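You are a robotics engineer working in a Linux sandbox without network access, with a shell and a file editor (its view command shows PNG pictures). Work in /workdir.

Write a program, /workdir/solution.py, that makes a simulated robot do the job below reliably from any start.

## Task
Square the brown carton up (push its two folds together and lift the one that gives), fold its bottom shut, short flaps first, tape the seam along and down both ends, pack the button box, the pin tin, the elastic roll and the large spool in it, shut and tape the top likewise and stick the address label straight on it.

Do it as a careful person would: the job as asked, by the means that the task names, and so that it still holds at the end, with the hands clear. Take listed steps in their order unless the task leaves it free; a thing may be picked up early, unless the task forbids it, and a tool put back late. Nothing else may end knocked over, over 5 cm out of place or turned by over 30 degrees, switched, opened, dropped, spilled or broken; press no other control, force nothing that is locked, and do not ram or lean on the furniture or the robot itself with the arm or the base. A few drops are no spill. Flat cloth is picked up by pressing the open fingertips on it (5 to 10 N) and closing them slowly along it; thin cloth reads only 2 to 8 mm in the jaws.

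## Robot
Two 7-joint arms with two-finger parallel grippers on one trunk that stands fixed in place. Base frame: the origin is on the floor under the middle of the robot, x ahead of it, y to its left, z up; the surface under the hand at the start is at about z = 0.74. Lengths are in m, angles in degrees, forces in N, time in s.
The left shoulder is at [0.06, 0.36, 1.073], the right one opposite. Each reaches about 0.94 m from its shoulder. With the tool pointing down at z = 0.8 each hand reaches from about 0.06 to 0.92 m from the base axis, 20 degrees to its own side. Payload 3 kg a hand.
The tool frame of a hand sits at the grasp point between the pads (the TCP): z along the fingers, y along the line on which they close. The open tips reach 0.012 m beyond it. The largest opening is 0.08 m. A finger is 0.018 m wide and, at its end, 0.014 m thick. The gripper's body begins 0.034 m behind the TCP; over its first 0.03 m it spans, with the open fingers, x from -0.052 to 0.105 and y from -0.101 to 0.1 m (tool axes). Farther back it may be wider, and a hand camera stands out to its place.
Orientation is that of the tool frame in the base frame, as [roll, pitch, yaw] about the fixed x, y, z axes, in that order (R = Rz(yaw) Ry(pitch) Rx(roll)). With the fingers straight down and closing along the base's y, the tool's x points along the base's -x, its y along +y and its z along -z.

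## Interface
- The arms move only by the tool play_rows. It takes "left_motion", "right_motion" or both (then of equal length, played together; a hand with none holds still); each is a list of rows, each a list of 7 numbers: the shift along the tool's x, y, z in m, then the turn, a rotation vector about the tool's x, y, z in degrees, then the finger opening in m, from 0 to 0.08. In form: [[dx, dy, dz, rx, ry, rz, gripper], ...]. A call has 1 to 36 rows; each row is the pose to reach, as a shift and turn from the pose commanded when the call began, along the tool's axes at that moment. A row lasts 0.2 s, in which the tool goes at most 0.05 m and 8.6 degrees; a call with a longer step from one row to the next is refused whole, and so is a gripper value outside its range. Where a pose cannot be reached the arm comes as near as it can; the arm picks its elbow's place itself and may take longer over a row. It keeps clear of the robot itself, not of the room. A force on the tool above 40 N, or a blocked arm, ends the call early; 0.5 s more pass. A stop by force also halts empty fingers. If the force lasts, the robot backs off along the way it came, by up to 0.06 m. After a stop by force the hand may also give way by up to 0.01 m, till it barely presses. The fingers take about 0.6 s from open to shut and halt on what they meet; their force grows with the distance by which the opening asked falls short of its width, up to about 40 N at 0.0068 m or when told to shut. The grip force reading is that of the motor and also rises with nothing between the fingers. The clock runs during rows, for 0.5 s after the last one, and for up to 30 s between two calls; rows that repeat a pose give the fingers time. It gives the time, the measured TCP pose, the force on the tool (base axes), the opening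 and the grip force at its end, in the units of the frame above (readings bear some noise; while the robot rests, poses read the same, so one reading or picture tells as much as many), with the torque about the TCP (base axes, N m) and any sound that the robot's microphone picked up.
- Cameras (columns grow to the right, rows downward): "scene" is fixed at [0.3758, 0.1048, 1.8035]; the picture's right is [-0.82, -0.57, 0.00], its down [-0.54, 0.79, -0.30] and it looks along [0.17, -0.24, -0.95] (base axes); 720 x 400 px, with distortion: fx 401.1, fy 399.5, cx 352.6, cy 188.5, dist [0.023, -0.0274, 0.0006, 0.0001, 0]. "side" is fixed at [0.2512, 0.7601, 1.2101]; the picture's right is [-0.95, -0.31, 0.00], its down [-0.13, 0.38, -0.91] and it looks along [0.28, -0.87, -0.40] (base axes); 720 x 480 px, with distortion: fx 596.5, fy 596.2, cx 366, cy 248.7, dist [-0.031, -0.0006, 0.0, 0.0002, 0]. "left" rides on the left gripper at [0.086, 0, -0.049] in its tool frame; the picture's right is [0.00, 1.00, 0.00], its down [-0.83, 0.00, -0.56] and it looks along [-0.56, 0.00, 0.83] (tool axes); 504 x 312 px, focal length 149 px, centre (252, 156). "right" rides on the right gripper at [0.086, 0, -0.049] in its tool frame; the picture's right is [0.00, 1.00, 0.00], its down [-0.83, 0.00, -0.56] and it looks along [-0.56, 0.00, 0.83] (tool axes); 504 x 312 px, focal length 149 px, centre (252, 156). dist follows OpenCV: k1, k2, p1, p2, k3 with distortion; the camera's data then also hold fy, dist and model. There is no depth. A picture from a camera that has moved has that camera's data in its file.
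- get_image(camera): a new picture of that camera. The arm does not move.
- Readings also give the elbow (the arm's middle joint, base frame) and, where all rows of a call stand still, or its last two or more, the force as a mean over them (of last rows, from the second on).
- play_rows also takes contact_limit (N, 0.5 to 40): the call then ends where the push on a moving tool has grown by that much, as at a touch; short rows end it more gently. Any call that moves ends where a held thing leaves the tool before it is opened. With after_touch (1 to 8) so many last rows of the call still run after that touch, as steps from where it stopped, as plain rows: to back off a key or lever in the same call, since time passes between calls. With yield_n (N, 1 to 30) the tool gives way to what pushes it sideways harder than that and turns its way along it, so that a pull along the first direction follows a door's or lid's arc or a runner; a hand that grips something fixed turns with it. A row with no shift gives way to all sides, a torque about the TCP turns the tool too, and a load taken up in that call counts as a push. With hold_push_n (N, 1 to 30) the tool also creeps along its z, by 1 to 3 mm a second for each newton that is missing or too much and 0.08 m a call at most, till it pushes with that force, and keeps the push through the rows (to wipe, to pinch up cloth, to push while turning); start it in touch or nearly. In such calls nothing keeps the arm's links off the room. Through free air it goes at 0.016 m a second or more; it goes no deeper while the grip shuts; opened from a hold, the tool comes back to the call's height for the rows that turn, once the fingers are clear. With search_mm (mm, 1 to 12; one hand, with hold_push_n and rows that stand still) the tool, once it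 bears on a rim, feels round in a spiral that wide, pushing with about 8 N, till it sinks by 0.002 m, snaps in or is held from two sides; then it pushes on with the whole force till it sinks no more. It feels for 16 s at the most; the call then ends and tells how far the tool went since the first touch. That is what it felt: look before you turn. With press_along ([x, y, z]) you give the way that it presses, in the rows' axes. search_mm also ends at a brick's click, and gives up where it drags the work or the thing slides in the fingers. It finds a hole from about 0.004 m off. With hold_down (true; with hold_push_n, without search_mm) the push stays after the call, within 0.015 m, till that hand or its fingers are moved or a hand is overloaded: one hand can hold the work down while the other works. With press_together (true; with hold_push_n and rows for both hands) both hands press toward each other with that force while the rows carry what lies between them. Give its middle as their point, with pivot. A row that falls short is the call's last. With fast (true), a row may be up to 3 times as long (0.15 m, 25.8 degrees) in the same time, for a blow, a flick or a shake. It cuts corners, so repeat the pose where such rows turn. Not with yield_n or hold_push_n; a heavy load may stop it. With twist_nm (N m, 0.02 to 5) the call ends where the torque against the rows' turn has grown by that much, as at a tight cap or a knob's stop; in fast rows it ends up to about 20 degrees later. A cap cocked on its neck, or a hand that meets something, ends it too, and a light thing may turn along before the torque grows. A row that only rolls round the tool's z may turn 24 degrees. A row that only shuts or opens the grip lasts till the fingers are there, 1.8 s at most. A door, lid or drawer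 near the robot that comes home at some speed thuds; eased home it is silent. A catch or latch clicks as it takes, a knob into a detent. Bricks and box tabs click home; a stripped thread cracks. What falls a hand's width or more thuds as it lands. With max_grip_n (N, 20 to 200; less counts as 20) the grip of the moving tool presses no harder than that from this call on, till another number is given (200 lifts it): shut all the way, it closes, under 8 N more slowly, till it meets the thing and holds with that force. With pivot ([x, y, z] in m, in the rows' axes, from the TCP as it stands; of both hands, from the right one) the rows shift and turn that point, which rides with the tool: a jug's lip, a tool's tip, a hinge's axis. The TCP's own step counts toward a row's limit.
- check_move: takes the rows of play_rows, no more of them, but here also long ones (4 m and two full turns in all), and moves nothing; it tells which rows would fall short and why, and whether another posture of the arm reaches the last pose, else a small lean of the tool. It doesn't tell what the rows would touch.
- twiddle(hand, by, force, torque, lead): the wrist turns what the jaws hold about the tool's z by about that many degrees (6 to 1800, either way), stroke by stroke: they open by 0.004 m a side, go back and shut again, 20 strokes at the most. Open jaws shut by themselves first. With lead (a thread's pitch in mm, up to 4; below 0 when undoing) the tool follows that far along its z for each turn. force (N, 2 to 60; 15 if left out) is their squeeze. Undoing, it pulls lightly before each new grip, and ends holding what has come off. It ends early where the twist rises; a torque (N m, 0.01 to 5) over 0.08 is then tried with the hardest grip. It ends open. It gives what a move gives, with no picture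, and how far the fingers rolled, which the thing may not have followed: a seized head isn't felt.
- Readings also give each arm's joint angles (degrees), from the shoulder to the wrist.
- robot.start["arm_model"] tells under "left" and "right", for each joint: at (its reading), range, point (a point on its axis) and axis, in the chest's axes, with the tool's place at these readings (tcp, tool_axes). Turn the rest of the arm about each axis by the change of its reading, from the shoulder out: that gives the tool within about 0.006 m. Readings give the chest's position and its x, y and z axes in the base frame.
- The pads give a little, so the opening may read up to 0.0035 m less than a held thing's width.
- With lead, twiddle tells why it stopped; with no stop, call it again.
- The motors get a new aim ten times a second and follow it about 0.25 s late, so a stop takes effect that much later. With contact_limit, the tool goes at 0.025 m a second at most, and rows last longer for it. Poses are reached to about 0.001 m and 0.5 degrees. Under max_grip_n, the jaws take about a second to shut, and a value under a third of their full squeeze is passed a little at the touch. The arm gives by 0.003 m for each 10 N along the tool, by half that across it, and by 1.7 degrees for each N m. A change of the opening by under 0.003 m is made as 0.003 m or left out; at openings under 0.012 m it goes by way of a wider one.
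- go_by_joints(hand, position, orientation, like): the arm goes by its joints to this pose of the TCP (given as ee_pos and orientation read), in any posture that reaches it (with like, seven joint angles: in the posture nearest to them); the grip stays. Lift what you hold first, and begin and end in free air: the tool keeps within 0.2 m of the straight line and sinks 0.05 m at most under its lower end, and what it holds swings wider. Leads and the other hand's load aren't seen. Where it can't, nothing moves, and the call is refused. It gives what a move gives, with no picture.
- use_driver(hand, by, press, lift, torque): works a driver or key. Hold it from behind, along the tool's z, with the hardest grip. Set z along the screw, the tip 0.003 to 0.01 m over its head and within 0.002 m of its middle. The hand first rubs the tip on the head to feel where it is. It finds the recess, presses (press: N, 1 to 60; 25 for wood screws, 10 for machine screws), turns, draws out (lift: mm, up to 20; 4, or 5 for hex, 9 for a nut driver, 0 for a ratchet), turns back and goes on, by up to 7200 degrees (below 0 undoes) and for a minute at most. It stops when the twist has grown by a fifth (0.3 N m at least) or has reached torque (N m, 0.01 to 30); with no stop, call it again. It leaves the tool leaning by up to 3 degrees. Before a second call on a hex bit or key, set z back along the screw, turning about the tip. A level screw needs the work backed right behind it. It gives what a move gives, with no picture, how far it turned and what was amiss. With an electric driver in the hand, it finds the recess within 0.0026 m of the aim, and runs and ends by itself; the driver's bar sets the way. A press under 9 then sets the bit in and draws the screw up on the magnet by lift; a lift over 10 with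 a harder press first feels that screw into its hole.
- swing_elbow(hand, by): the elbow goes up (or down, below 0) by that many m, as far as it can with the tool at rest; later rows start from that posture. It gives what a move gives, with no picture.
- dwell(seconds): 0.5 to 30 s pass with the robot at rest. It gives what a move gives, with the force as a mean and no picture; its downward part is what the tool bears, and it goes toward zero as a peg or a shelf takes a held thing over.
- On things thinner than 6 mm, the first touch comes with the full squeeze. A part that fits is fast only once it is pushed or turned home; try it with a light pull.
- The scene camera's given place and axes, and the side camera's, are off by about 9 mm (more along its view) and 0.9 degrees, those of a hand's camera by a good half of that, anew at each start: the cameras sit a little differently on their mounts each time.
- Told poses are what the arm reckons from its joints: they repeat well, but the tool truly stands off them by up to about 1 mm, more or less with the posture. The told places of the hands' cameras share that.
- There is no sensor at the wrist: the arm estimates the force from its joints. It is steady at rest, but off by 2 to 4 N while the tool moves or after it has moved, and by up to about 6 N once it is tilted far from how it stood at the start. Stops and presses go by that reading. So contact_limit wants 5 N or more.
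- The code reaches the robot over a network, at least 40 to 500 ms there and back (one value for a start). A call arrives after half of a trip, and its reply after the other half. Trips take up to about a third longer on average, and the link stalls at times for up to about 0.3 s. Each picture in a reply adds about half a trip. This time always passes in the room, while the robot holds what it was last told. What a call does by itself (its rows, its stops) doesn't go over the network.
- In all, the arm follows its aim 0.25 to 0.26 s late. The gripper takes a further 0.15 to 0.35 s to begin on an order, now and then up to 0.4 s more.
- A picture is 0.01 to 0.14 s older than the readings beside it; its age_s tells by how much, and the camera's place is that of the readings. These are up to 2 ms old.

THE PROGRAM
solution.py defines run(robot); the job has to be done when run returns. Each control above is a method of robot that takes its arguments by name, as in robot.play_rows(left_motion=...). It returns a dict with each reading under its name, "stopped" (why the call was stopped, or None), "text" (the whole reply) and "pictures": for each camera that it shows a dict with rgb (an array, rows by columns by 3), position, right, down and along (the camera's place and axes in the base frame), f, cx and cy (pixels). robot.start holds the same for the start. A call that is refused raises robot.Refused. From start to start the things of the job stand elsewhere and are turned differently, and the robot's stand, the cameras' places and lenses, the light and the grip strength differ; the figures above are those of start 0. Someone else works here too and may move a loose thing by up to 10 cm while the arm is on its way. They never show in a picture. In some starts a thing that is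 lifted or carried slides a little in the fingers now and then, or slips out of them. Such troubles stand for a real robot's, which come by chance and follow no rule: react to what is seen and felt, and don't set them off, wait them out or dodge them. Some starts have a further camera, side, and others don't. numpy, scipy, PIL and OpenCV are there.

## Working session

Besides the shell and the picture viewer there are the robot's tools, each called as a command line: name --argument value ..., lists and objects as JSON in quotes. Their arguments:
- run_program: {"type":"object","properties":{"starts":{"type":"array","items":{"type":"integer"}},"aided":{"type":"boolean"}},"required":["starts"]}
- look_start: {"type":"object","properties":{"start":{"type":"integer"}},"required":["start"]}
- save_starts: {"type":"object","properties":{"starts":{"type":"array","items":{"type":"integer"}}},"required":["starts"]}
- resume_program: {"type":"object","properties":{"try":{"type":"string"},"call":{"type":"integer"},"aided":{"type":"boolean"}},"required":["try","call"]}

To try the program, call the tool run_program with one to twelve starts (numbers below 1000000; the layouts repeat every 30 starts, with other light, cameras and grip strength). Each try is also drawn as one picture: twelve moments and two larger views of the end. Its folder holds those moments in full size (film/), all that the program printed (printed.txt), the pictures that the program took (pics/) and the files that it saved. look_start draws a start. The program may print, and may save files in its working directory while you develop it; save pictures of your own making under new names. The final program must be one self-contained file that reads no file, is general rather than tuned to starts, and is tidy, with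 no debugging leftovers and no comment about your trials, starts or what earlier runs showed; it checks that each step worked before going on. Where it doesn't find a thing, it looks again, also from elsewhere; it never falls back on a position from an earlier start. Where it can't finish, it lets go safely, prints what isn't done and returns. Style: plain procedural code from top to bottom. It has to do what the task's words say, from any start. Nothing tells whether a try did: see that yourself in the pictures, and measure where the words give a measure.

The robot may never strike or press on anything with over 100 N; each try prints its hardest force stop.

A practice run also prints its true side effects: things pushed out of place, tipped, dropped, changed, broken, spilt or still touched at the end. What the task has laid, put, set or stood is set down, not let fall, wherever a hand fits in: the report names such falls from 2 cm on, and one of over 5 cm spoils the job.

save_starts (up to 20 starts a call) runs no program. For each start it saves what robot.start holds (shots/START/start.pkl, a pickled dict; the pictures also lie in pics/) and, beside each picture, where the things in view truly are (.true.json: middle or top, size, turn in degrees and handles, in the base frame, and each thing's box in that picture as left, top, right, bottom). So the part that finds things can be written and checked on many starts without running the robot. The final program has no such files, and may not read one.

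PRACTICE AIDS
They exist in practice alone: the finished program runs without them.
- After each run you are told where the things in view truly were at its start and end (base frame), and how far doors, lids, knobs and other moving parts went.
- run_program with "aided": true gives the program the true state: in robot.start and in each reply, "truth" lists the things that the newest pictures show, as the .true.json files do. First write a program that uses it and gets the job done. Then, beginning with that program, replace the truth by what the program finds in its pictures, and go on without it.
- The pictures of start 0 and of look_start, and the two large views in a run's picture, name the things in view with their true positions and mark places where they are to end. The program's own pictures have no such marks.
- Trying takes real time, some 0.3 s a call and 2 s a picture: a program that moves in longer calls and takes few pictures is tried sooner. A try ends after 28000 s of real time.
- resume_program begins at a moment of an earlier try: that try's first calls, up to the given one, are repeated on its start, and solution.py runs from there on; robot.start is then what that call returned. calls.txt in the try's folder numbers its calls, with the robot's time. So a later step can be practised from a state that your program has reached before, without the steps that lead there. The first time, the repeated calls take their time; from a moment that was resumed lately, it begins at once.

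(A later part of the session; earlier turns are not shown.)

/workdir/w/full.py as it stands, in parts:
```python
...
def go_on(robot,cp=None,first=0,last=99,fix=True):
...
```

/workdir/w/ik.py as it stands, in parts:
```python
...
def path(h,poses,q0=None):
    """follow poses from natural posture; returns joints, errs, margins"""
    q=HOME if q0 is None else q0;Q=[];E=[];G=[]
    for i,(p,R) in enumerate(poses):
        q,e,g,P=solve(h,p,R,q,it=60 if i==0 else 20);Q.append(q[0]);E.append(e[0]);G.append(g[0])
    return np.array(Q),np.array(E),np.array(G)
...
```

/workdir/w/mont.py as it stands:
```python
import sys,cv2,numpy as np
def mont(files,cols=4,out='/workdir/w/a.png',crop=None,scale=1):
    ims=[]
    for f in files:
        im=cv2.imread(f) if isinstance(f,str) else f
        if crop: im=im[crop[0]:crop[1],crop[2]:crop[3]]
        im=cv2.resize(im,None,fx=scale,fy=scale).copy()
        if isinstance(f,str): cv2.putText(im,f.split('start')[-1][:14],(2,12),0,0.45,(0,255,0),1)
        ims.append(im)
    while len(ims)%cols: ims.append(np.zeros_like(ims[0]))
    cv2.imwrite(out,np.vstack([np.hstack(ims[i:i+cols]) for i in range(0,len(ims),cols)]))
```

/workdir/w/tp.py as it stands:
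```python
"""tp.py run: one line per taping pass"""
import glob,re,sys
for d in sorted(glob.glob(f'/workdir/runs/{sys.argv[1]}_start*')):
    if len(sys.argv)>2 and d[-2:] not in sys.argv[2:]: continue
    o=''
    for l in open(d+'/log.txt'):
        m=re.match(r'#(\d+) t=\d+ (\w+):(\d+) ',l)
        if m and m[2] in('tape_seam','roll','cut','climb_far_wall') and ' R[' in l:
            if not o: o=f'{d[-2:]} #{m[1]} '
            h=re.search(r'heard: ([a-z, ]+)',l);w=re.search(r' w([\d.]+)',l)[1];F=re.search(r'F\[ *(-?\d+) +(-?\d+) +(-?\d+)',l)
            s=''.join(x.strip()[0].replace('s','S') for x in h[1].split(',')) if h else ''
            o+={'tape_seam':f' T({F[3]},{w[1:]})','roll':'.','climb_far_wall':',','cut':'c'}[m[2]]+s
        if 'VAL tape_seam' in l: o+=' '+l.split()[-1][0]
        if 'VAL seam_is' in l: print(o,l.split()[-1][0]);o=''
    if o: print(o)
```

```bash
cd /workdir; python w/tp.py 103; grep "shut_long\|climb" runs/103_start71/log.txt | sed -E 's/ j\[[^]]*\]//g; s/ [TW][bflr]=[-0-9]+//g; s/ e[0-9.]+//g; s/ ~.*//; s/ B[lr]=[0-9]+//g' | cut -c1-150; ls runs/103_start71/*far*png
```

```text
71 #127  T(-8,1.9),,r,,r,,r T(-9,1.9)r... T(-1,1.9)rrr T(0,2.4)rrrr T(-8,1.9).r.r...rcccccccS T(-6,3.3) T(-10,3.3) T
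#104 t=233 shut_long_flaps:1160 L[ 0.591 -0.062 1.074] F[ 1 -1 -2] w0.0/14  C[0.573,-0.13,0.861] -176/90 Bb=90 Bf=49
#106 t=239 shut_long_flaps:1163 L[ 0.529 -0.128 0.974] F[ 1 -1 -1] w0.0/15  C[0.573,-0.13,0.861] -176/90 Bb=90 Bf=49
#107 t=247 shut_long_flaps:1164 L[ 0.512 -0.206 0.928] F[ 2 -1 17] w59.8  C[0.573,-0.134,0.861] -176/90 Bb=90 Bf=90
#108 t=250 shut_long_flaps:1167 R[ 0.609 -0.339 1.075] F[ 2 -2 -4] w0.0/15  C[0.573,-0.133,0.861] -176/90 Bb=90 Bf=90
#128 t=287 climb_far_wall:1393 R[ 0.806 -0.187 1.004] F[ 2 -2 -8] w21.9/19  C[0.573,-0.133,0.861] -176/90 Bb=90 Bf=90
#129 t=288 climb_far_wall:1397 R[ 0.804 -0.187 1.004] F[ 2 -2 -10] w22.3/19 !! heard: rip C[0.573,-0.133,0.861] -176/90 Bb=90 Bf=90
#130 t=291 climb_far_wall:1402 R[ 0.802 -0.188 1.022] F[ 3 -3 -10] w22.4/20  C[0.573,-0.132,0.861] -176/90 Bb=90 Bf=90
#131 t=292 climb_far_wall:1397 R[ 0.801 -0.188 1.022] F[ 5 -1 -9] w22.4/20 !! heard: rip C[0.573,-0.133,0.861] -176/90 Bb=90 Bf=90
#132 t=294 climb_far_wall:1402 R[ 0.801 -0.188 1.044] F[ 4 -2 -8] w22.6/20  C[0.573,-0.133,0.862] -176/90 Bb=90 Bf=90
#133 t=296 climb_far_wall:1397 R[ 0.8 -0.188 1.044] F[ 5 -2 -7] w22.8/19 !! heard: rip C[0.572,-0.133,0.862] -176/90 Bb=90 Bf=90
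runs/103_start71/p165_r_far.png
```

```bash
cd /workdir; python -c "
import sys;sys.path.insert(0,'w')
from mont import mont
mont(['runs/103_start71/p165_r_far.png'],1,scale=2)"; cat > solution.py <<'E'
import sys;sys.path.insert(0,'/workdir/w');import full
def run(robot): full.go_on(robot,fix=False)
E
cat src/70_pack.py src/80_label.py
```

```text
# ---------------------------------------------------------------- packing

RIM = TABLE + UPRIGHT

# Each item's width in the jaws, its height, where it is gripped (behind its middle and below its top),
# the grip's pose in the carton, and the item's colour with the least share of the floor that it covers.
PACKING = {"button box": (0.048, 0.024, (0.012, 0.001), vec(0.046, 0.012, 0), ("blue", 0.03)),
           "pin tin": (0.044, 0.02, (0.012, 0.0005), vec(-0.046, 0.014, -180), ("yellow", 0.01)),
           "elastic roll": (0.054, 0.024, (0, 0.001), vec(-0.002, -0.022, -45), ("grey", 0.03)),
           "large spool": (0.04, 0.056, (0, 0.006), vec(-0.002, 0.029, -45), ("grey", 0.03)),
           "fallen spool": (0.056, 0.04, (0, 0.008), vec(0.003, 0.012, 0), ("grey", 0.03))}


def spread_long_flaps():
    """Bends both long flaps far out and down, so that they stay level and a hand can come down to the rim."""
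    middle, yaw = S["carton"], S["carton"][2]

    def pose(angle, gap=0.0, rise=0.0):
        poses = {}
        for hand in HANDS:
            outward = SIDE[hand] * heading(yaw + 90)
            R = rot(heading(yaw), -SIDE[hand] * 15) @ down(yaw - SIDE[hand] * 90)
            poses[hand] = on_flap(at(middle, RIM + rise) + outward * HALF_SHORT, -outward, angle, 0.052, R, gap)
        return poses

    both([pose(0, -0.05, 0.12), pose(0, 0.012, 0.04)])
    both([pose(0, 0.012)], step=0.015)
    both([pose(a) for a in np.linspace(0, 156, 24)], step=0.008, hold=15)
    both([pose(a) for a in np.linspace(156, 80, 10)] + [pose(80, 0.02, 0.1)], step=0.02)


def raise_long_flap(side):
    """Stands a level long flap up again, turning it about its hinge between the right fingers."""
    hinge, yaw = placed(vec(0.03, side * (HALF_SHORT - 0.004), UPRIGHT), S["carton"]), S["carton"][2]

    def way(angle):
        return rot(heading(yaw), side * angle) @ Z

    def pose(angle, lean, depth):
        """The flap's edge on the outer finger, depth from its tip; angle and lean count inwards from the upright."""
        gap = 0.025 * np.tan(np.radians(lean - angle))
        p = hinge + FLAP * way(angle) + (TIP - depth) * way(lean) + gap / 2 * way(lean + 90)
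        return p, rot(heading(yaw), side * lean) @ down(yaw)

    move(right=[(at(pose(-87, -32, -0.1)[0], 1.0), None, 0.066), pose(-87, -32, -0.1), pose(-87, -32, -0.015)])
    go("right", *pose(-87, -32, 0.026), step=0.012)
    go("right", opening=0.039, hold=2)
    move(right=[pose(-32 - np.degrees(np.arctan((g - CARD) / 0.025)), -32, 0.023) + (g,)
                for g in np.linspace(0.033, 0.013, 6)], step=0.003)
    go("right", *pose(-32, -32, 0.021), 0.0, step=0.004, hold=3)
    if not 0.001 < width("right") < 0.008:
        raise Trouble("the long flap is not between the fingers")
    move(right=[pose(a, a, 0.021) for a in range(-22, 29, 10)], turn=5, hold=20, may_stop=True)
    move(right=[pose(a, a, 0.021) for a in (15, 0, -12)])
    go("right", opening=0.04, hold=2)
    go("right", *pose(-12, -12, -0.08))


def clearance(p, R, opening, points):
    """How far the fingers, the body and the camera of a hand stay from these points."""
    q = (points - p) @ R
    q[:, 1] = abs(q[:, 1])
    parts = (((0, opening / 2 + 0.01, -0.012), (0.01, 0.01, 0.024)), ((-0.012, 0, -0.066), (0.04, 0.1, 0.03)),
             ((0.07, 0, -0.066), (0.04, 0.022, 0.03)))
    return min((abs(q - middle) - half).max(1).min() for middle, half in parts)


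def item_grip(hand, name, rise):
    """The hand rise over its grip on an item, turned, leant and opened so that it clears everything around."""
    size, height, (behind, below) = PACKING[name][:3]
    around = np.vstack([placed(grid(0.07, 0.06, LABEL_HEIGHT, 15) + 0.014 * X, S["label"]),
                        placed(grid(HALF_LONG, HALF_SHORT + FLAP, UPRIGHT, 21), S["carton"]),
                        *map(outline, S["waiting"])])
    first = wrap(SIDE[hand] * S[name][2] + 45, 180) - 45
    yaws = (-45, -90, 0, -135, 45) if name in ROUND else [yaw for yaw in (first, first - 180) if yaw < 80]
    grips = [(at(S[name] - behind * heading(yaw), TABLE + BOARD - sunk(name) + height - below),
              rot(heading(yaw), lean) @ down(yaw), size + play)
             for play in (0.02, 0.013, 0.008) for lean in (0, 8, -8) for yaw in SIDE[hand] * np.array(yaws)]
    p, R, opening = max(grips, key=lambda grip: min(0.001, clearance(*grip, around)))
    return p + rise * Z, R, opening


def take_item(hand, name):
    """Grips an item lightly. Tells as what it was found, or None if the fingers do not get round it."""
    for _ in range(2):
        name = close_in(hand, name, lambda name, rise: item_grip(hand, name, rise)[:2], (0.135, 0.045))
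        size = PACKING[name][0]
        go(hand, *item_grip(hand, name, 0.03), step=0.012, hold=2)
        if not go(hand, *item_grip(hand, name, 0), step=0.006, hold=1, contact_limit=8, may_stop=True):
            go(hand, opening=0.0, hold=6, max_grip_n=20)
            if abs(width(hand) - size) < 0.007:
                S["picked"][hand] = S["pose"][hand]
                return name
            go(hand, opening=item_grip(hand, name, 0)[2], hold=4)
        shift(hand, 0.1 * Z)
    return None


def let_into_carton(hand, name):
    """Carries the held item over the carton and lets it in, as low as the hand can go."""
    size, height, _, goal, _ = PACKING[name]
    goal, carry = goal * (1, SIDE[hand], SIDE[hand]), RIM + 0.04 + height

    def over_carton(share, z, aside=0.0):
        return at(placed(at(goal * share, 0), S["carton"]) + aside * Y, z), down(S["carton"][2] + goal[2])

    shift(hand, 0.02 * Z, step=0.006)
    move(**{hand: [(at(place_of(hand), carry), None), over_carton(0.7, carry, 0.2), over_carton(0.7, carry)]},
         step=0.025)
    move(**{hand: [over_carton(0.7, RIM + 0.015), over_carton(1, RIM - 0.01)]}, step=0.012)
    for limit in (7, 12):
        go(hand, *over_carton(1, RIM - 0.04), step=0.003, contact_limit=limit, may_stop=True)
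        if place_of(hand)[2] < RIM - 0.0325:
            break
    if place_of(hand)[2] - height > TABLE + 0.056:
        raise Trouble(f"the {name} does not go low enough into the carton")
    del S["picked"][hand]
    go(hand, opening=size + 0.006, hold=4, max_grip_n=200)
    move(**{hand: [over_carton(0.7, RIM + 0.015), over_carton(0.7, RIM + 0.055)]}, step=0.025)


def colours_in_carton(hand):
    """Looks into the carton from above and tells how much of its floor shows each colour."""
    over = placed(vec(0.03, 0, 0.26), S["carton"])
    move(**{hand: [(at(place_of(hand), over[2]), None), (over, down(S["carton"][2]), 0.08)]})
    view = look(hand)
    shift(hand, 0.2 * Y)
    floor = project(view, placed(grid(HALF_LONG - 0.006, HALF_SHORT - 0.006, 0.025, 40), S["carton"]))
    return {colour: np.mean(sample(view["maps"][map_of(colour)], floor) > 0) for colour in COLOURS}


def pack(hand, item, before):
    """Puts an item in the carton, or leaves it waiting. Takes and returns the shares of the colours in there."""
    name, (colour, least) = item, PACKING[item][4]
    S["waiting"].remove(item)
    for _ in range(4):
        name = take_item(hand, name)
        if name is None:
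            S["waiting"].append(item)
            return before
        try:
            let_into_carton(hand, name)
            return colours_in_carton(hand)
        except Lost:
            S["picked"].pop(hand, None)
        S[name] = at(place_of(hand), S[name][2])
        now = colours_in_carton(hand)
        if now[colour] > before.get(colour, 0) + least:
            return now
        name = look_around(hand, name)
    raise Trouble(f"the {name} keeps slipping")
# ---------------------------------------------------------------- labelling

LABEL_END = 0.038                # the part of the label that is turned up in the grip
TAKING_POSTURE, LAYING_POSTURE = (20, 30, 10, 120, -115, 36, 45), (56, 38, 0, 98, -80, 40, 32)


def label_hold(bend, yaw):
    """The left fingers over and under the label's end, which is turned up at the point bend."""
    R = aim(yaw, 38) @ rot(Z, -90)
    return bend - (TIP + 0.021) * R[:, 2], R


def take_label():
    """Pinches the end that stands over the feeder's edge and peels the label off."""
    def viewpoint(name, rise):
        return placed(vec(-0.06, 0, rise), S[name]), aim(S[name][2], 72)

    close_in("left", "label", viewpoint, (0.21, 0.15))
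    shift("left", 0.05 * Z)
    yaw, along = S["label"][2], heading(S["label"][2])
    bend = placed(vec(LABEL_END - LABEL_LONG / 2, 0, LABEL_HEIGHT), S["label"])
    reach("left", *label_hold(bend - 0.08 * along + 0.1 * Z, yaw), TAKING_POSTURE)
    go("left", *label_hold(bend - 0.04 * along, yaw), 0.058)
    go("left", *label_hold(bend, yaw), step=0.008, hold=1)
    go("left", opening=0.0, hold=5)
    far = bend + (LABEL_LONG - LABEL_END) * along
    move(left=[label_hold(far - rot(heading(yaw + 90), a) @ (far - bend), yaw) for a in (10, 20, 30, 40)]
         + [label_hold(bend + 0.025 * along + 0.08 * Z, yaw)], step=0.007)
    shift("left", 0.08 * Z - np.clip(place_of("left")[0] - 0.62, 0, 0.12) * X, step=0.02)


def lay_label():
    """Lays the label on lengthwise, far end first, holds that end down, lets go and presses it on all over."""
    middle, yaw, top = S["carton"], S["carton"][2], RIM + 0.0005
    along, across = heading(yaw), heading(yaw + 90)
    far = at(middle, top) + LABEL_LONG / 2 * along

    def hold(angle, rise=0.0):
        return label_hold(far + rise * Z - rot(across, angle) @ along * (LABEL_LONG - LABEL_END - 0.001), yaw)

    def presser(s, height, opening=0.0, lean=0):
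        R = rot(across, lean) @ down(yaw + 180)
        return at(middle, top + height) + s * along - lowest_point(R, opening), R, opening

    reach("left", *hold(52, 0.07), LAYING_POSTURE)
    go("left", *hold(52, 0.01), step=0.025)
    move(left=[hold(a) for a in (52, 42, 32, 22, 12, 4)], step=0.006, hold=1)
    reach("right", *presser(0.07, 0.1, 0.0, 15)[:2])
    go("right", *presser(0.04, 0.012, 0.02, 15), step=0.025)
    go("right", *presser(0.04, -0.003, 0.02, 15), step=0.004, hold=1)
    go("left", opening=0.012, hold=4)
    shift("left", -0.025 * along, step=0.004)
    shift("left", -0.02 * along + 0.025 * Z, step=0.02, may_stop=True)
    shift("left", 0.16 * across + 0.05 * Z, may_stop=True)
    rest("left")
    go("right", *presser(0.04, 0.015, 0.02, 15), step=0.01)
    for opening in (0.0, 0.042):
        for s in np.linspace(0.046, -0.046, 5):
            move(right=[presser(s, height, opening) for height in (0.018, 0.006, 0.002, -0.001, -0.003)],
                 step=0.025, hold=1, may_stop=True)
            go("right", *presser(s, 0.018, opening))
    go("right", *presser(0, 0.12, 0.042))


def label_is_straight(views):
    label = slab(LABEL_LONG / 2, LABEL_SHORT / 2, UPRIGHT + CARD / 2, "white", 0.005), []
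    pose, score = fit(views, label, S["carton"], 0.03, 15)
    return score > GOOD and abs(pose[2] - S["carton"][2]) < 6
```

View /workdir/w/a.png

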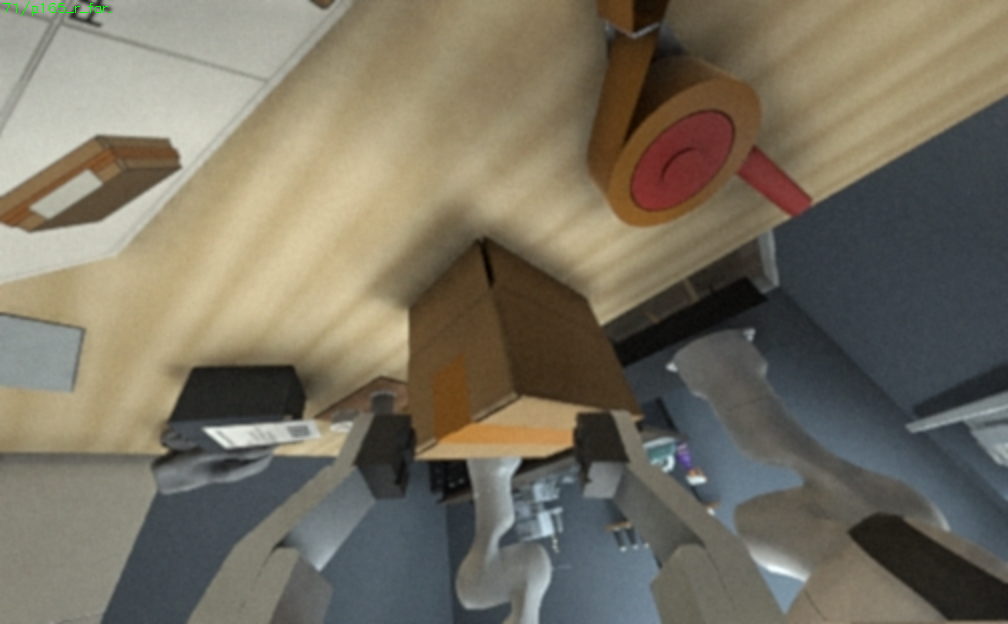

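run_program --starts '[48,59,90,92,95,97,99,103,106,79,88,102]' --aided true

```text
start 48: the program ran to its end; ended at 739 s after 365 calls; force stops 1, the hardest at 46 N; side effects: np carton is still touched; np carton front top is still touched; np pins is still touched; np carton left top is still touched; button box was let fall 3 cm into its place; elastic roll was let fall 3 cm into its place; picture: runs/104_start48/film.png
truly, at the start (base frame, m): brown carton middle [0.671, -0.06, 0.742], turned -85.0 degrees; button box middle [0.61, 0.268, 0.76], turned -176.0 degrees; brown carton inside top [0.627, -0.064, 0.813], turned -85.0 degrees; pin tin middle [0.506, 0.267, 0.758], turned 176.0 degrees; elastic roll middle [0.611, 0.181, 0.76], turned -179.0 degrees; large spool middle [0.507, 0.179, 0.776], turned -179.0 degrees; address label middle [0.804, 0.121, 0.815], turned -68.0 degrees; brown carton back wall middle [0.684, -0.199, 0.751], turned to 178.0 degrees (shut 90.0, open 0.0); brown carton back bottom flap middle [0.598, -0.207, 0.751], turned to 0.0 degrees (shut 90.0, open 0.0); notions board middle [0.559, 0.224, 0.744], turned -179.0 degrees; brown carton front bottom flap middle [0.585, -0.068, 0.742], turned to 0.0 degrees (shut 90.0, open 0.0); brown carton left wall middle [0.668, -0.03, 0.748], turned to 2.0 degrees (shut 90.0, open 0.0); brown carton left bottom flap middle [0.586, -0.037, 0.748], turned to 0.0 degrees (shut 90.0, open 0.0); brown carton back top flap middle [0.77, -0.191, 0.751], turned to 0.0 degrees (shut 90.0, open 0.0); brown carton front top flap middle [0.757, -0.052, 0.742], turned to 0.0 degrees (shut 90.0, open 0.0); brown carton left top flap middle [0.75, -0.022, 0.748], turned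 to 0.0 degrees (shut 90.0, open 0.0)
truly, at the end (base frame, m): brown carton middle [0.576, -0.186, 0.792], turned 10.0 degrees; button box middle [0.642, -0.201, 0.76], turned -170.0 degrees; brown carton inside top [0.59, -0.258, 0.75], turned 10.0 degrees; pin tin middle [0.491, -0.185, 0.849], turned -9.0 degrees; elastic roll middle [0.575, -0.233, 0.759], turned -166.0 degrees; large spool middle [0.567, -0.221, 0.799], turned -153.0 degrees; address label middle [0.804, 0.121, 0.815], turned -68.0 degrees; brown carton front top flap middle [0.571, -0.157, 0.821], turned to -126.0 degrees (shut 90.0, open 0.0); brown carton left top flap middle [0.489, -0.273, 0.877], turned to -3.6 degrees (shut 90.0, open 0.0); brown carton left wall middle [0.492, -0.275, 0.794], turned to 87.9 degrees (shut 90.0, open 0.0); brown carton left bottom flap middle [0.527, -0.268, 0.747], turned to 89.8 degrees (shut 90.0, open 0.0); brown carton front bottom flap middle [0.583, -0.222, 0.743], turned to 90.1 degrees (shut 90.0, open 0.0); brown carton back bottom flap middle [0.601, -0.293, 0.745], turned to 89.7 degrees (shut 90.0, open 0.0); brown carton back wall middle [0.607, -0.326, 0.796], turned to 92.1 degrees (shut 90.0, open 0.0); brown carton right bottom flap middle [0.657, -0.247, 0.748], turned to 89.8 degrees (shut 90.0, open 0.0); brown carton right top flap middle [0.692, -0.235, 0.877], turned to -0.0 degrees (shut 90.0, open 0.0)
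truly, parts that move: brown carton back wall turns from 90 (shut) to 0 (open) degrees: 178 at the start, 45 to 178 on the way, 92.1 at the end; brown carton back bottom flap turns from 90 (shut) to 0 (open) degrees: 0 at the start, -0.6 to 90.4 on the way, 89.7 at the end; brown carton front bottom flap turns from 90 (shut) to 0 (open) degrees: 0 at the start, 0 to 90.4 on the way, 90.1 at the end; brown carton left wall turns from 90 (shut) to 0 (open) degrees: 2 at the start, 2 to 135 on the way, 87.9 at the end; brown carton left bottom flap turns from 90 (shut) to 0 (open) degrees: 0 at the start, 0 to 157.9 on the way, 89.8 at the end; brown carton back top flap turns from 90 (shut) to 0 (open) degrees: 0 at the start, -152.6 to 3.2 on the way, -87.4 at the end; brown carton front top flap turns from 90 (shut) to 0 (open) degrees: 0 at the start, -149.6 to 1.7 on the way, -126 at the end; brown carton left top flap turns from 90 (shut) to 0 (open) degrees: 0 at the start, -7.1 to 0 on the way, -3.6 at the end
TROUBLE in packing call 363 : the pin tin does not go low enough into the carton ['pack_all:1760', 'pack:1585', 'let_into_carton:1559']
cps {1: 15, 2: 48, 3: 61, 4: 114, 5: 188, 6: 209} t=739

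start 59: the program ran to its end; ended at 941 s after 456 calls; force stops 0; side effects: button box was let fall 4 cm into its place; pin tin was let fall 2 cm into its place; elastic roll was let fall 4 cm into its place; picture: runs/104_start59/film.png
truly, at the start (base frame, m): brown carton middle [0.617, -0.158, 0.742], turned -83.0 degrees; button box middle [0.502, 0.186, 0.76], turned -82.0 degrees; brown carton inside top [0.573, -0.163, 0.813], turned -83.0 degrees; pin tin middle [0.512, 0.082, 0.758], turned -90.0 degrees; elastic roll middle [0.59, 0.193, 0.76], turned -85.0 degrees; large spool middle [0.599, 0.09, 0.776], turned -85.0 degrees; address label middle [0.778, 0.068, 0.815], turned -85.0 degrees; brown carton left bottom flap middle [0.532, -0.138, 0.748], turned to 0.0 degrees (shut 90.0, open 0.0); brown carton front bottom flap middle [0.532, -0.168, 0.742], turned to 0.0 degrees (shut 90.0, open 0.0); brown carton back bottom flap middle [0.549, -0.307, 0.751], turned to 0.0 degrees (shut 90.0, open 0.0); brown carton left wall middle [0.614, -0.128, 0.748], turned to 2.0 degrees (shut 90.0, open 0.0); grey cardigan middle [0.795, 0.259, 0.768], its own corners (two of the hem, then the upper outer ends) [[0.803, 0.333, 0.743], [0.865, 0.18, 0.743], [0.794, 0.205, 0.745], [0.738, 0.261, 0.742]], the middle of its top edge [0.853, 0.287, 0.742], 16% lying open; brown carton back wall middle [0.634, -0.297, 0.751], turned to 178.0 degrees (shut 90.0, open 0.0); notions board middle [0.551, 0.138, 0.744], turned -85.0 degrees; brown carton left top flap middle [0.696, -0.118, 0.748], turned to 0.0 degrees (shut 90.0, open 0.0); brown carton front top flap middle [0.703, -0.147, 0.742], turned to 0.0 degrees (shut 90.0, open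 0.0)
truly, at the end (base frame, m): brown carton middle [0.603, -0.141, 0.792], turned -1.0 degrees; button box middle [0.665, -0.198, 0.759], turned 1.0 degrees; brown carton inside top [0.602, -0.213, 0.748], turned -1.0 degrees; pin tin middle [0.546, -0.197, 0.757], turned 178.0 degrees; elastic roll middle [0.6, -0.235, 0.755], turned -86.0 degrees; large spool middle [0.601, -0.188, 0.771], turned -87.0 degrees; address label middle [0.612, -0.215, 0.845], turned -90.0 degrees; red tape gun middle [0.647, -0.533, 0.769], turned 15.0 degrees; notions board middle [0.551, 0.138, 0.744], turned -85.0 degrees; brown carton front top flap middle [0.603, -0.177, 0.843], turned to 90.3 degrees (shut 90.0, open 0.0); brown carton back top flap middle [0.604, -0.249, 0.843], turned to 90.2 degrees (shut 90.0, open 0.0); label feeder middle [0.804, 0.07, 0.777], turned -85.0 degrees; brown carton back wall middle [0.603, -0.285, 0.792], turned to 91.2 degrees (shut 90.0, open 0.0); grey cardigan middle [0.795, 0.259, 0.768], its own corners (two of the hem, then the upper outer ends) [[0.803, 0.333, 0.743], [0.865, 0.18, 0.743], [0.794, 0.205, 0.745], [0.738, 0.261, 0.742]], the middle of its top edge [0.853, 0.287, 0.742], 16% lying open; brown carton left top flap middle [0.537, -0.211, 0.839], turned to 90.0 degrees (shut 90.0, open 0.0); brown carton right top flap middle [0.669, -0.215, 0.839], turned to 90.0 degrees (shut 90.0, open 0.0)
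truly, parts that move: brown carton left bottom flap turns from 90 (shut) to 0 (open) degrees: 0 at the start, 0 to 149.5 on the way, 89.7 at the end; brown carton front bottom flap turns from 90 (shut) to 0 (open) degrees: 0 at the start, 0 to 90.3 on the way, 90 at the end; brown carton back bottom flap turns from 90 (shut) to 0 (open) degrees: 0 at the start, 0 to 90.4 on the way, 90 at the end; brown carton left wall turns from 90 (shut) to 0 (open) degrees: 2 at the start, 2 to 135 on the way, 88.8 at the end; brown carton back wall turns from 90 (shut) to 0 (open) degrees: 178 at the start, 45 to 178 on the way, 91.2 at the end; brown carton left top flap turns from 90 (shut) to 0 (open) degrees: 0 at the start, 0 to 144.3 on the way, 90 at the end; brown carton front top flap turns from 90 (shut) to 0 (open) degrees: 0 at the start, -148.4 to 90.3 on the way, 90.3 at the end; brown carton back top flap turns from 90 (shut) to 0 (open) degrees: 0 at the start, -153.8 to 90.3 on the way, 90.2 at the end
cps {1: 15, 2: 48, 3: 61, 4: 113, 5: 167, 6: 188, 7: 271, 8: 305, 9: 357, 10: 406, 11: 456} t=940

start 90: the program ran to its end; ended at 913 s after 461 calls; force stops 0; side effects: button box was let fall 4 cm into its place; pin tin was let fall 4 cm into its place; elastic roll was let fall 3 cm into its place; picture: runs/104_start90/film.png
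truly, at the start (base frame, m): brown carton middle [0.58, -0.15, 0.742], turned -90.0 degrees; button box middle [0.453, 0.182, 0.76], turned -11.0 degrees; brown carton inside top [0.535, -0.15, 0.813], turned -90.0 degrees; pin tin middle [0.554, 0.158, 0.758], turned -19.0 degrees; elastic roll middle [0.474, 0.268, 0.76], turned -14.0 degrees; large spool middle [0.575, 0.244, 0.776], turned -14.0 degrees; address label middle [0.719, 0.07, 0.815], turned -90.0 degrees; brown carton back bottom flap middle [0.494, -0.29, 0.751], turned to 0.0 degrees (shut 90.0, open 0.0); brown carton back wall middle [0.58, -0.29, 0.751], turned to 178.0 degrees (shut 90.0, open 0.0); brown carton front bottom flap middle [0.494, -0.15, 0.742], turned to 0.0 degrees (shut 90.0, open 0.0); brown carton left bottom flap middle [0.498, -0.12, 0.748], turned to 0.0 degrees (shut 90.0, open 0.0); brown carton left wall middle [0.58, -0.12, 0.748], turned to 2.0 degrees (shut 90.0, open 0.0); brown carton right bottom flap middle [0.498, -0.32, 0.744], turned to -0.0 degrees (shut 90.0, open 0.0); brown carton right wall middle [0.58, -0.32, 0.744], turned to 2.0 degrees (shut 90.0, open 0.0); brown carton back top flap middle [0.666, -0.29, 0.751], turned to 0.0 degrees (shut 90.0, open 0.0); notions board middle [0.514, 0.213, 0.744], turned -14.0 degrees
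truly, at the end (base frame, m): brown carton middle [0.575, -0.131, 0.792], turned 6.0 degrees; button box middle [0.64, -0.186, 0.759], turned 5.0 degrees; brown carton inside top [0.582, -0.203, 0.748], turned 6.0 degrees; pin tin middle [0.519, -0.2, 0.757], turned -176.0 degrees; elastic roll middle [0.584, -0.232, 0.755], turned -9.0 degrees; large spool middle [0.579, -0.185, 0.771], turned -8.0 degrees; address label middle [0.583, -0.205, 0.845], turned -84.0 degrees; red tape gun middle [0.61, -0.519, 0.769], turned 11.0 degrees; notions board middle [0.514, 0.213, 0.744], turned -14.0 degrees; label feeder middle [0.745, 0.07, 0.777], turned -90.0 degrees; brown carton front top flap middle [0.579, -0.167, 0.843], turned to 90.3 degrees (shut 90.0, open 0.0); brown carton back top flap middle [0.587, -0.239, 0.843], turned to 90.2 degrees (shut 90.0, open 0.0); brown carton back wall middle [0.591, -0.274, 0.792], turned to 90.6 degrees (shut 90.0, open 0.0); orange shorts middle [0.725, -0.745, 0.782], its own corners (two of the hem, then the upper outer ends) [[0.677, -0.717, 0.741], [0.711, -0.801, 0.741], [0.763, -0.769, 0.744], [0.762, -0.72, 0.741]], the middle of its top edge [0.799, -0.725, 0.742], 19% lying open; grey cardigan middle [0.745, 0.309, 0.768], its own corners (two of the hem, then the upper outer ends) [[0.753, 0.383, 0.743], [0.815, 0.23, 0.743], [0.744, 0.254, 0.745], [0.688, 0.311, 0.742]], the middle of its top edge [0.803, 0.336, 0.742], 16% lying open; brown carton left top flap middle [0.517, -0.209, 0.839], turned to 90.0 degrees (shut 90.0, open 0.0)
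truly, parts that move: brown carton back bottom flap turns from 90 (shut) to 0 (open) degrees: 0 at the start, -0.4 to 90.4 on the way, 90 at the end; brown carton back wall turns from 90 (shut) to 0 (open) degrees: 178 at the start, 46.2 to 178 on the way, 90.6 at the end; brown carton front bottom flap turns from 90 (shut) to 0 (open) degrees: 0 at the start, 0 to 90.4 on the way, 90 at the end; brown carton left bottom flap turns from 90 (shut) to 0 (open) degrees: 0 at the start, 0 to 150.5 on the way, 89.7 at the end; brown carton left wall turns from 90 (shut) to 0 (open) degrees: 2 at the start, 2 to 133.8 on the way, 89.4 at the end; brown carton right bottom flap turns from 90 (shut) to 0 (open) degrees: -0 at the start, -0 to 151.6 on the way, 89.7 at the end; brown carton right wall turns from 90 (shut) to 0 (open) degrees: 2 at the start, 2 to 133.8 on the way, 89.4 at the end; brown carton back top flap turns from 90 (shut) to 0 (open) degrees: 0 at the start, -149.7 to 90.4 on the way, 90.2 at the end
cps {1: 15, 2: 48, 3: 61, 4: 113, 5: 169, 6: 190, 7: 273, 8: 307, 9: 358, 10: 411, 11: 461} t=913

start 92: the program ran to its end; ended at 25 s after 17 calls; force stops 0; side effects: none; picture: runs/104_start92/film.png
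truly, at the start (base frame, m): brown carton middle [0.66, -0.128, 0.742], turned -76.0 degrees; button box middle [0.71, 0.101, 0.76], turned 95.0 degrees; brown carton inside top [0.617, -0.139, 0.813], turned -76.0 degrees; pin tin middle [0.706, 0.205, 0.758], turned 87.0 degrees; elastic roll middle [0.622, 0.098, 0.76], turned 92.0 degrees; large spool middle [0.618, 0.202, 0.776], turned 92.0 degrees; address label middle [0.836, 0.106, 0.815], turned -79.0 degrees; brown carton back bottom flap middle [0.609, -0.285, 0.751], turned to 0.0 degrees (shut 90.0, open 0.0); brown carton front bottom flap middle [0.577, -0.149, 0.742], turned to 0.0 degrees (shut 90.0, open 0.0); brown carton right bottom flap middle [0.62, -0.313, 0.744], turned to -0.0 degrees (shut 90.0, open 0.0); notions board middle [0.664, 0.151, 0.744], turned 92.0 degrees; brown carton left bottom flap middle [0.573, -0.118, 0.748], turned to 0.0 degrees (shut 90.0, open 0.0); brown carton back wall middle [0.693, -0.264, 0.751], turned to 178.0 degrees (shut 90.0, open 0.0); brown carton left wall middle [0.653, -0.099, 0.748], turned to 2.0 degrees (shut 90.0, open 0.0); brown carton back top flap middle [0.777, -0.244, 0.751], turned to 0.0 degrees (shut 90.0, open 0.0); brown carton front top flap middle [0.744, -0.108, 0.742], turned to 0.0 degrees (shut 90.0, open 0.0)
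truly, at the end (base frame, m): brown carton middle [0.66, -0.128, 0.742], turned -76.0 degrees; button box middle [0.71, 0.101, 0.76], turned 95.0 degrees; brown carton inside top [0.617, -0.139, 0.813], turned -76.0 degrees; pin tin middle [0.706, 0.205, 0.758], turned 87.0 degrees; elastic roll middle [0.622, 0.098, 0.76], turned 92.0 degrees; large spool middle [0.618, 0.202, 0.776], turned 92.0 degrees; address label middle [0.836, 0.106, 0.815], turned -79.0 degrees; brown carton left bottom flap middle [0.573, -0.118, 0.748], turned to 0.0 degrees (shut 90.0, open 0.0); brown carton left wall middle [0.653, -0.099, 0.748], turned to 2.0 degrees (shut 90.0, open 0.0); brown carton front bottom flap middle [0.577, -0.149, 0.742], turned to 0.0 degrees (shut 90.0, open 0.0); red tape gun middle [0.724, -0.459, 0.769], turned 13.0 degrees; brown carton right bottom flap middle [0.62, -0.313, 0.744], turned to -0.0 degrees (shut 90.0, open 0.0); brown carton back bottom flap middle [0.609, -0.285, 0.751], turned to 0.0 degrees (shut 90.0, open 0.0); brown carton left top flap middle [0.734, -0.08, 0.748], turned to 0.0 degrees (shut 90.0, open 0.0); brown carton front top flap middle [0.744, -0.108, 0.742], turned to 0.0 degrees (shut 90.0, open 0.0); brown carton back wall middle [0.693, -0.264, 0.751], turned to 178.0 degrees (shut 90.0, open 0.0)
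truly, parts that move: brown carton back bottom flap turns from 90 (shut) to 0 (open) degrees: 0 at the start, 0 to 0 on the way, 0 at the end; brown carton front bottom flap turns from 90 (shut) to 0 (open) degrees: 0 at the start, 0 to 0 on the way, 0 at the end; brown carton right bottom flap turns from 90 (shut) to 0 (open) degrees: -0 at the start, -0 to -0 on the way, -0 at the end; brown carton left bottom flap turns from 90 (shut) to 0 (open) degrees: 0 at the start, 0 to 0 on the way, 0 at the end; brown carton back wall turns from 90 (shut) to 0 (open) degrees: 178 at the start, 178 to 178 on the way, 178 at the end; brown carton left wall turns from 90 (shut) to 0 (open) degrees: 2 at the start, 2 to 2 on the way, 2 at the end; brown carton back top flap turns from 90 (shut) to 0 (open) degrees: 0 at the start, 0 to 0 on the way, 0 at the end; brown carton front top flap turns from 90 (shut) to 0 (open) degrees: 0 at the start, 0 to 0 on the way, 0 at the end
TROUBLE in finding the things call 15 : the label is not to be seen ['find_things:1670', 'survey:780']
cps {} t=21

start 95: the program ran to its end; ended at 1040 s after 478 calls; force stops 0; side effects: button box was let fall 4 cm into its place; pin tin was let fall 4 cm into its place; elastic roll was let fall 3 cm into its place; picture: runs/104_start95/film.png
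truly, at the start (base frame, m): brown carton middle [0.58, -0.269, 0.742], turned -51.0 degrees; button box middle [0.558, 0.136, 0.76], turned -114.0 degrees; brown carton inside top [0.546, -0.297, 0.813], turned -51.0 degrees; pin tin middle [0.511, 0.043, 0.758], turned -122.0 degrees; elastic roll middle [0.637, 0.097, 0.76], turned -117.0 degrees; large spool middle [0.59, 0.004, 0.776], turned -117.0 degrees; address label middle [0.787, -0.027, 0.815], turned -96.0 degrees; brown carton left bottom flap middle [0.497, -0.298, 0.748], turned to 0.0 degrees (shut 90.0, open 0.0); brown carton left wall middle [0.561, -0.246, 0.748], turned to 2.0 degrees (shut 90.0, open 0.0); brown carton front bottom flap middle [0.513, -0.324, 0.742], turned to 0.0 degrees (shut 90.0, open 0.0); brown carton back bottom flap middle [0.602, -0.432, 0.751], turned to 0.0 degrees (shut 90.0, open 0.0); brown carton back wall middle [0.669, -0.377, 0.751], turned to 178.0 degrees (shut 90.0, open 0.0); brown carton left top flap middle [0.625, -0.194, 0.748], turned to 0.0 degrees (shut 90.0, open 0.0); notions board middle [0.574, 0.07, 0.744], turned -117.0 degrees; brown carton front top flap middle [0.647, -0.214, 0.742], turned to 0.0 degrees (shut 90.0, open 0.0); grey cardigan middle [0.795, 0.209, 0.768], its own corners (two of the hem, then the upper outer ends) [[0.803, 0.283, 0.743], [0.865, 0.13, 0.743], [0.794, 0.154, 0.745], [0.738, 0.211, 0.742]], the middle of its top edge [0.853, 0.236, 0.742], 16% lying open
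truly, at the end (base frame, m): brown carton middle [0.595, -0.168, 0.792], turned 2.0 degrees; button box middle [0.655, -0.232, 0.759], turned 5.0 degrees; brown carton inside top [0.598, -0.24, 0.748], turned 2.0 degrees; pin tin middle [0.538, -0.233, 0.757], turned -178.0 degrees; elastic roll middle [0.595, -0.268, 0.755], turned -119.0 degrees; large spool middle [0.593, -0.221, 0.771], turned -113.0 degrees; address label middle [0.598, -0.242, 0.845], turned -88.0 degrees; notions board middle [0.574, 0.07, 0.744], turned -117.0 degrees; red tape gun middle [0.677, -0.558, 0.769], turned 11.0 degrees; brown carton front top flap middle [0.596, -0.204, 0.843], turned to 90.3 degrees (shut 90.0, open 0.0); brown carton back top flap middle [0.6, -0.276, 0.843], turned to 90.2 degrees (shut 90.0, open 0.0); brown carton back wall middle [0.601, -0.312, 0.792], turned to 90.5 degrees (shut 90.0, open 0.0); grey cardigan middle [0.795, 0.209, 0.768], its own corners (two of the hem, then the upper outer ends) [[0.803, 0.283, 0.743], [0.865, 0.13, 0.743], [0.794, 0.154, 0.745], [0.738, 0.211, 0.742]], the middle of its top edge [0.853, 0.236, 0.742], 16% lying open; brown carton left top flap middle [0.532, -0.242, 0.839], turned to 89.9 degrees (shut 90.0, open 0.0); label feeder middle [0.812, -0.029, 0.777], turned -96.0 degrees; brown carton right top flap middle [0.664, -0.238, 0.839], turned to 89.9 degrees (shut 90.0, open 0.0)
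truly, parts that move: brown carton left bottom flap turns from 90 (shut) to 0 (open) degrees: 0 at the start, 0 to 147.7 on the way, 89.7 at the end; brown carton left wall turns from 90 (shut) to 0 (open) degrees: 2 at the start, 2 to 134.1 on the way, 89.5 at the end; brown carton front bottom flap turns from 90 (shut) to 0 (open) degrees: 0 at the start, 0 to 90.3 on the way, 90 at the end; brown carton back bottom flap turns from 90 (shut) to 0 (open) degrees: 0 at the start, -0.6 to 90.4 on the way, 90 at the end; brown carton back wall turns from 90 (shut) to 0 (open) degrees: 178 at the start, 45.9 to 178 on the way, 90.5 at the end; brown carton left top flap turns from 90 (shut) to 0 (open) degrees: 0 at the start, -0.4 to 144.8 on the way, 89.9 at the end; brown carton front top flap turns from 90 (shut) to 0 (open) degrees: 0 at the start, -152.4 to 90.4 on the way, 90.3 at the end; brown carton back top flap turns from 90 (shut) to 0 (open) degrees: 0 at the start, -151.1 to 90.3 on the way, 90.2 at the end
cps {1: 15, 2: 62, 3: 75, 4: 126, 5: 176, 6: 197, 7: 290, 8: 324, 9: 375, 10: 428, 11: 478} t=1039

start 97: the program ran to its end; ended at 987 s after 476 calls; force stops 0; side effects: button box was let fall 2 cm into its place; pin tin was let fall 3 cm into its place; elastic roll was let fall 3 cm into its place; picture: runs/104_start97/film.png
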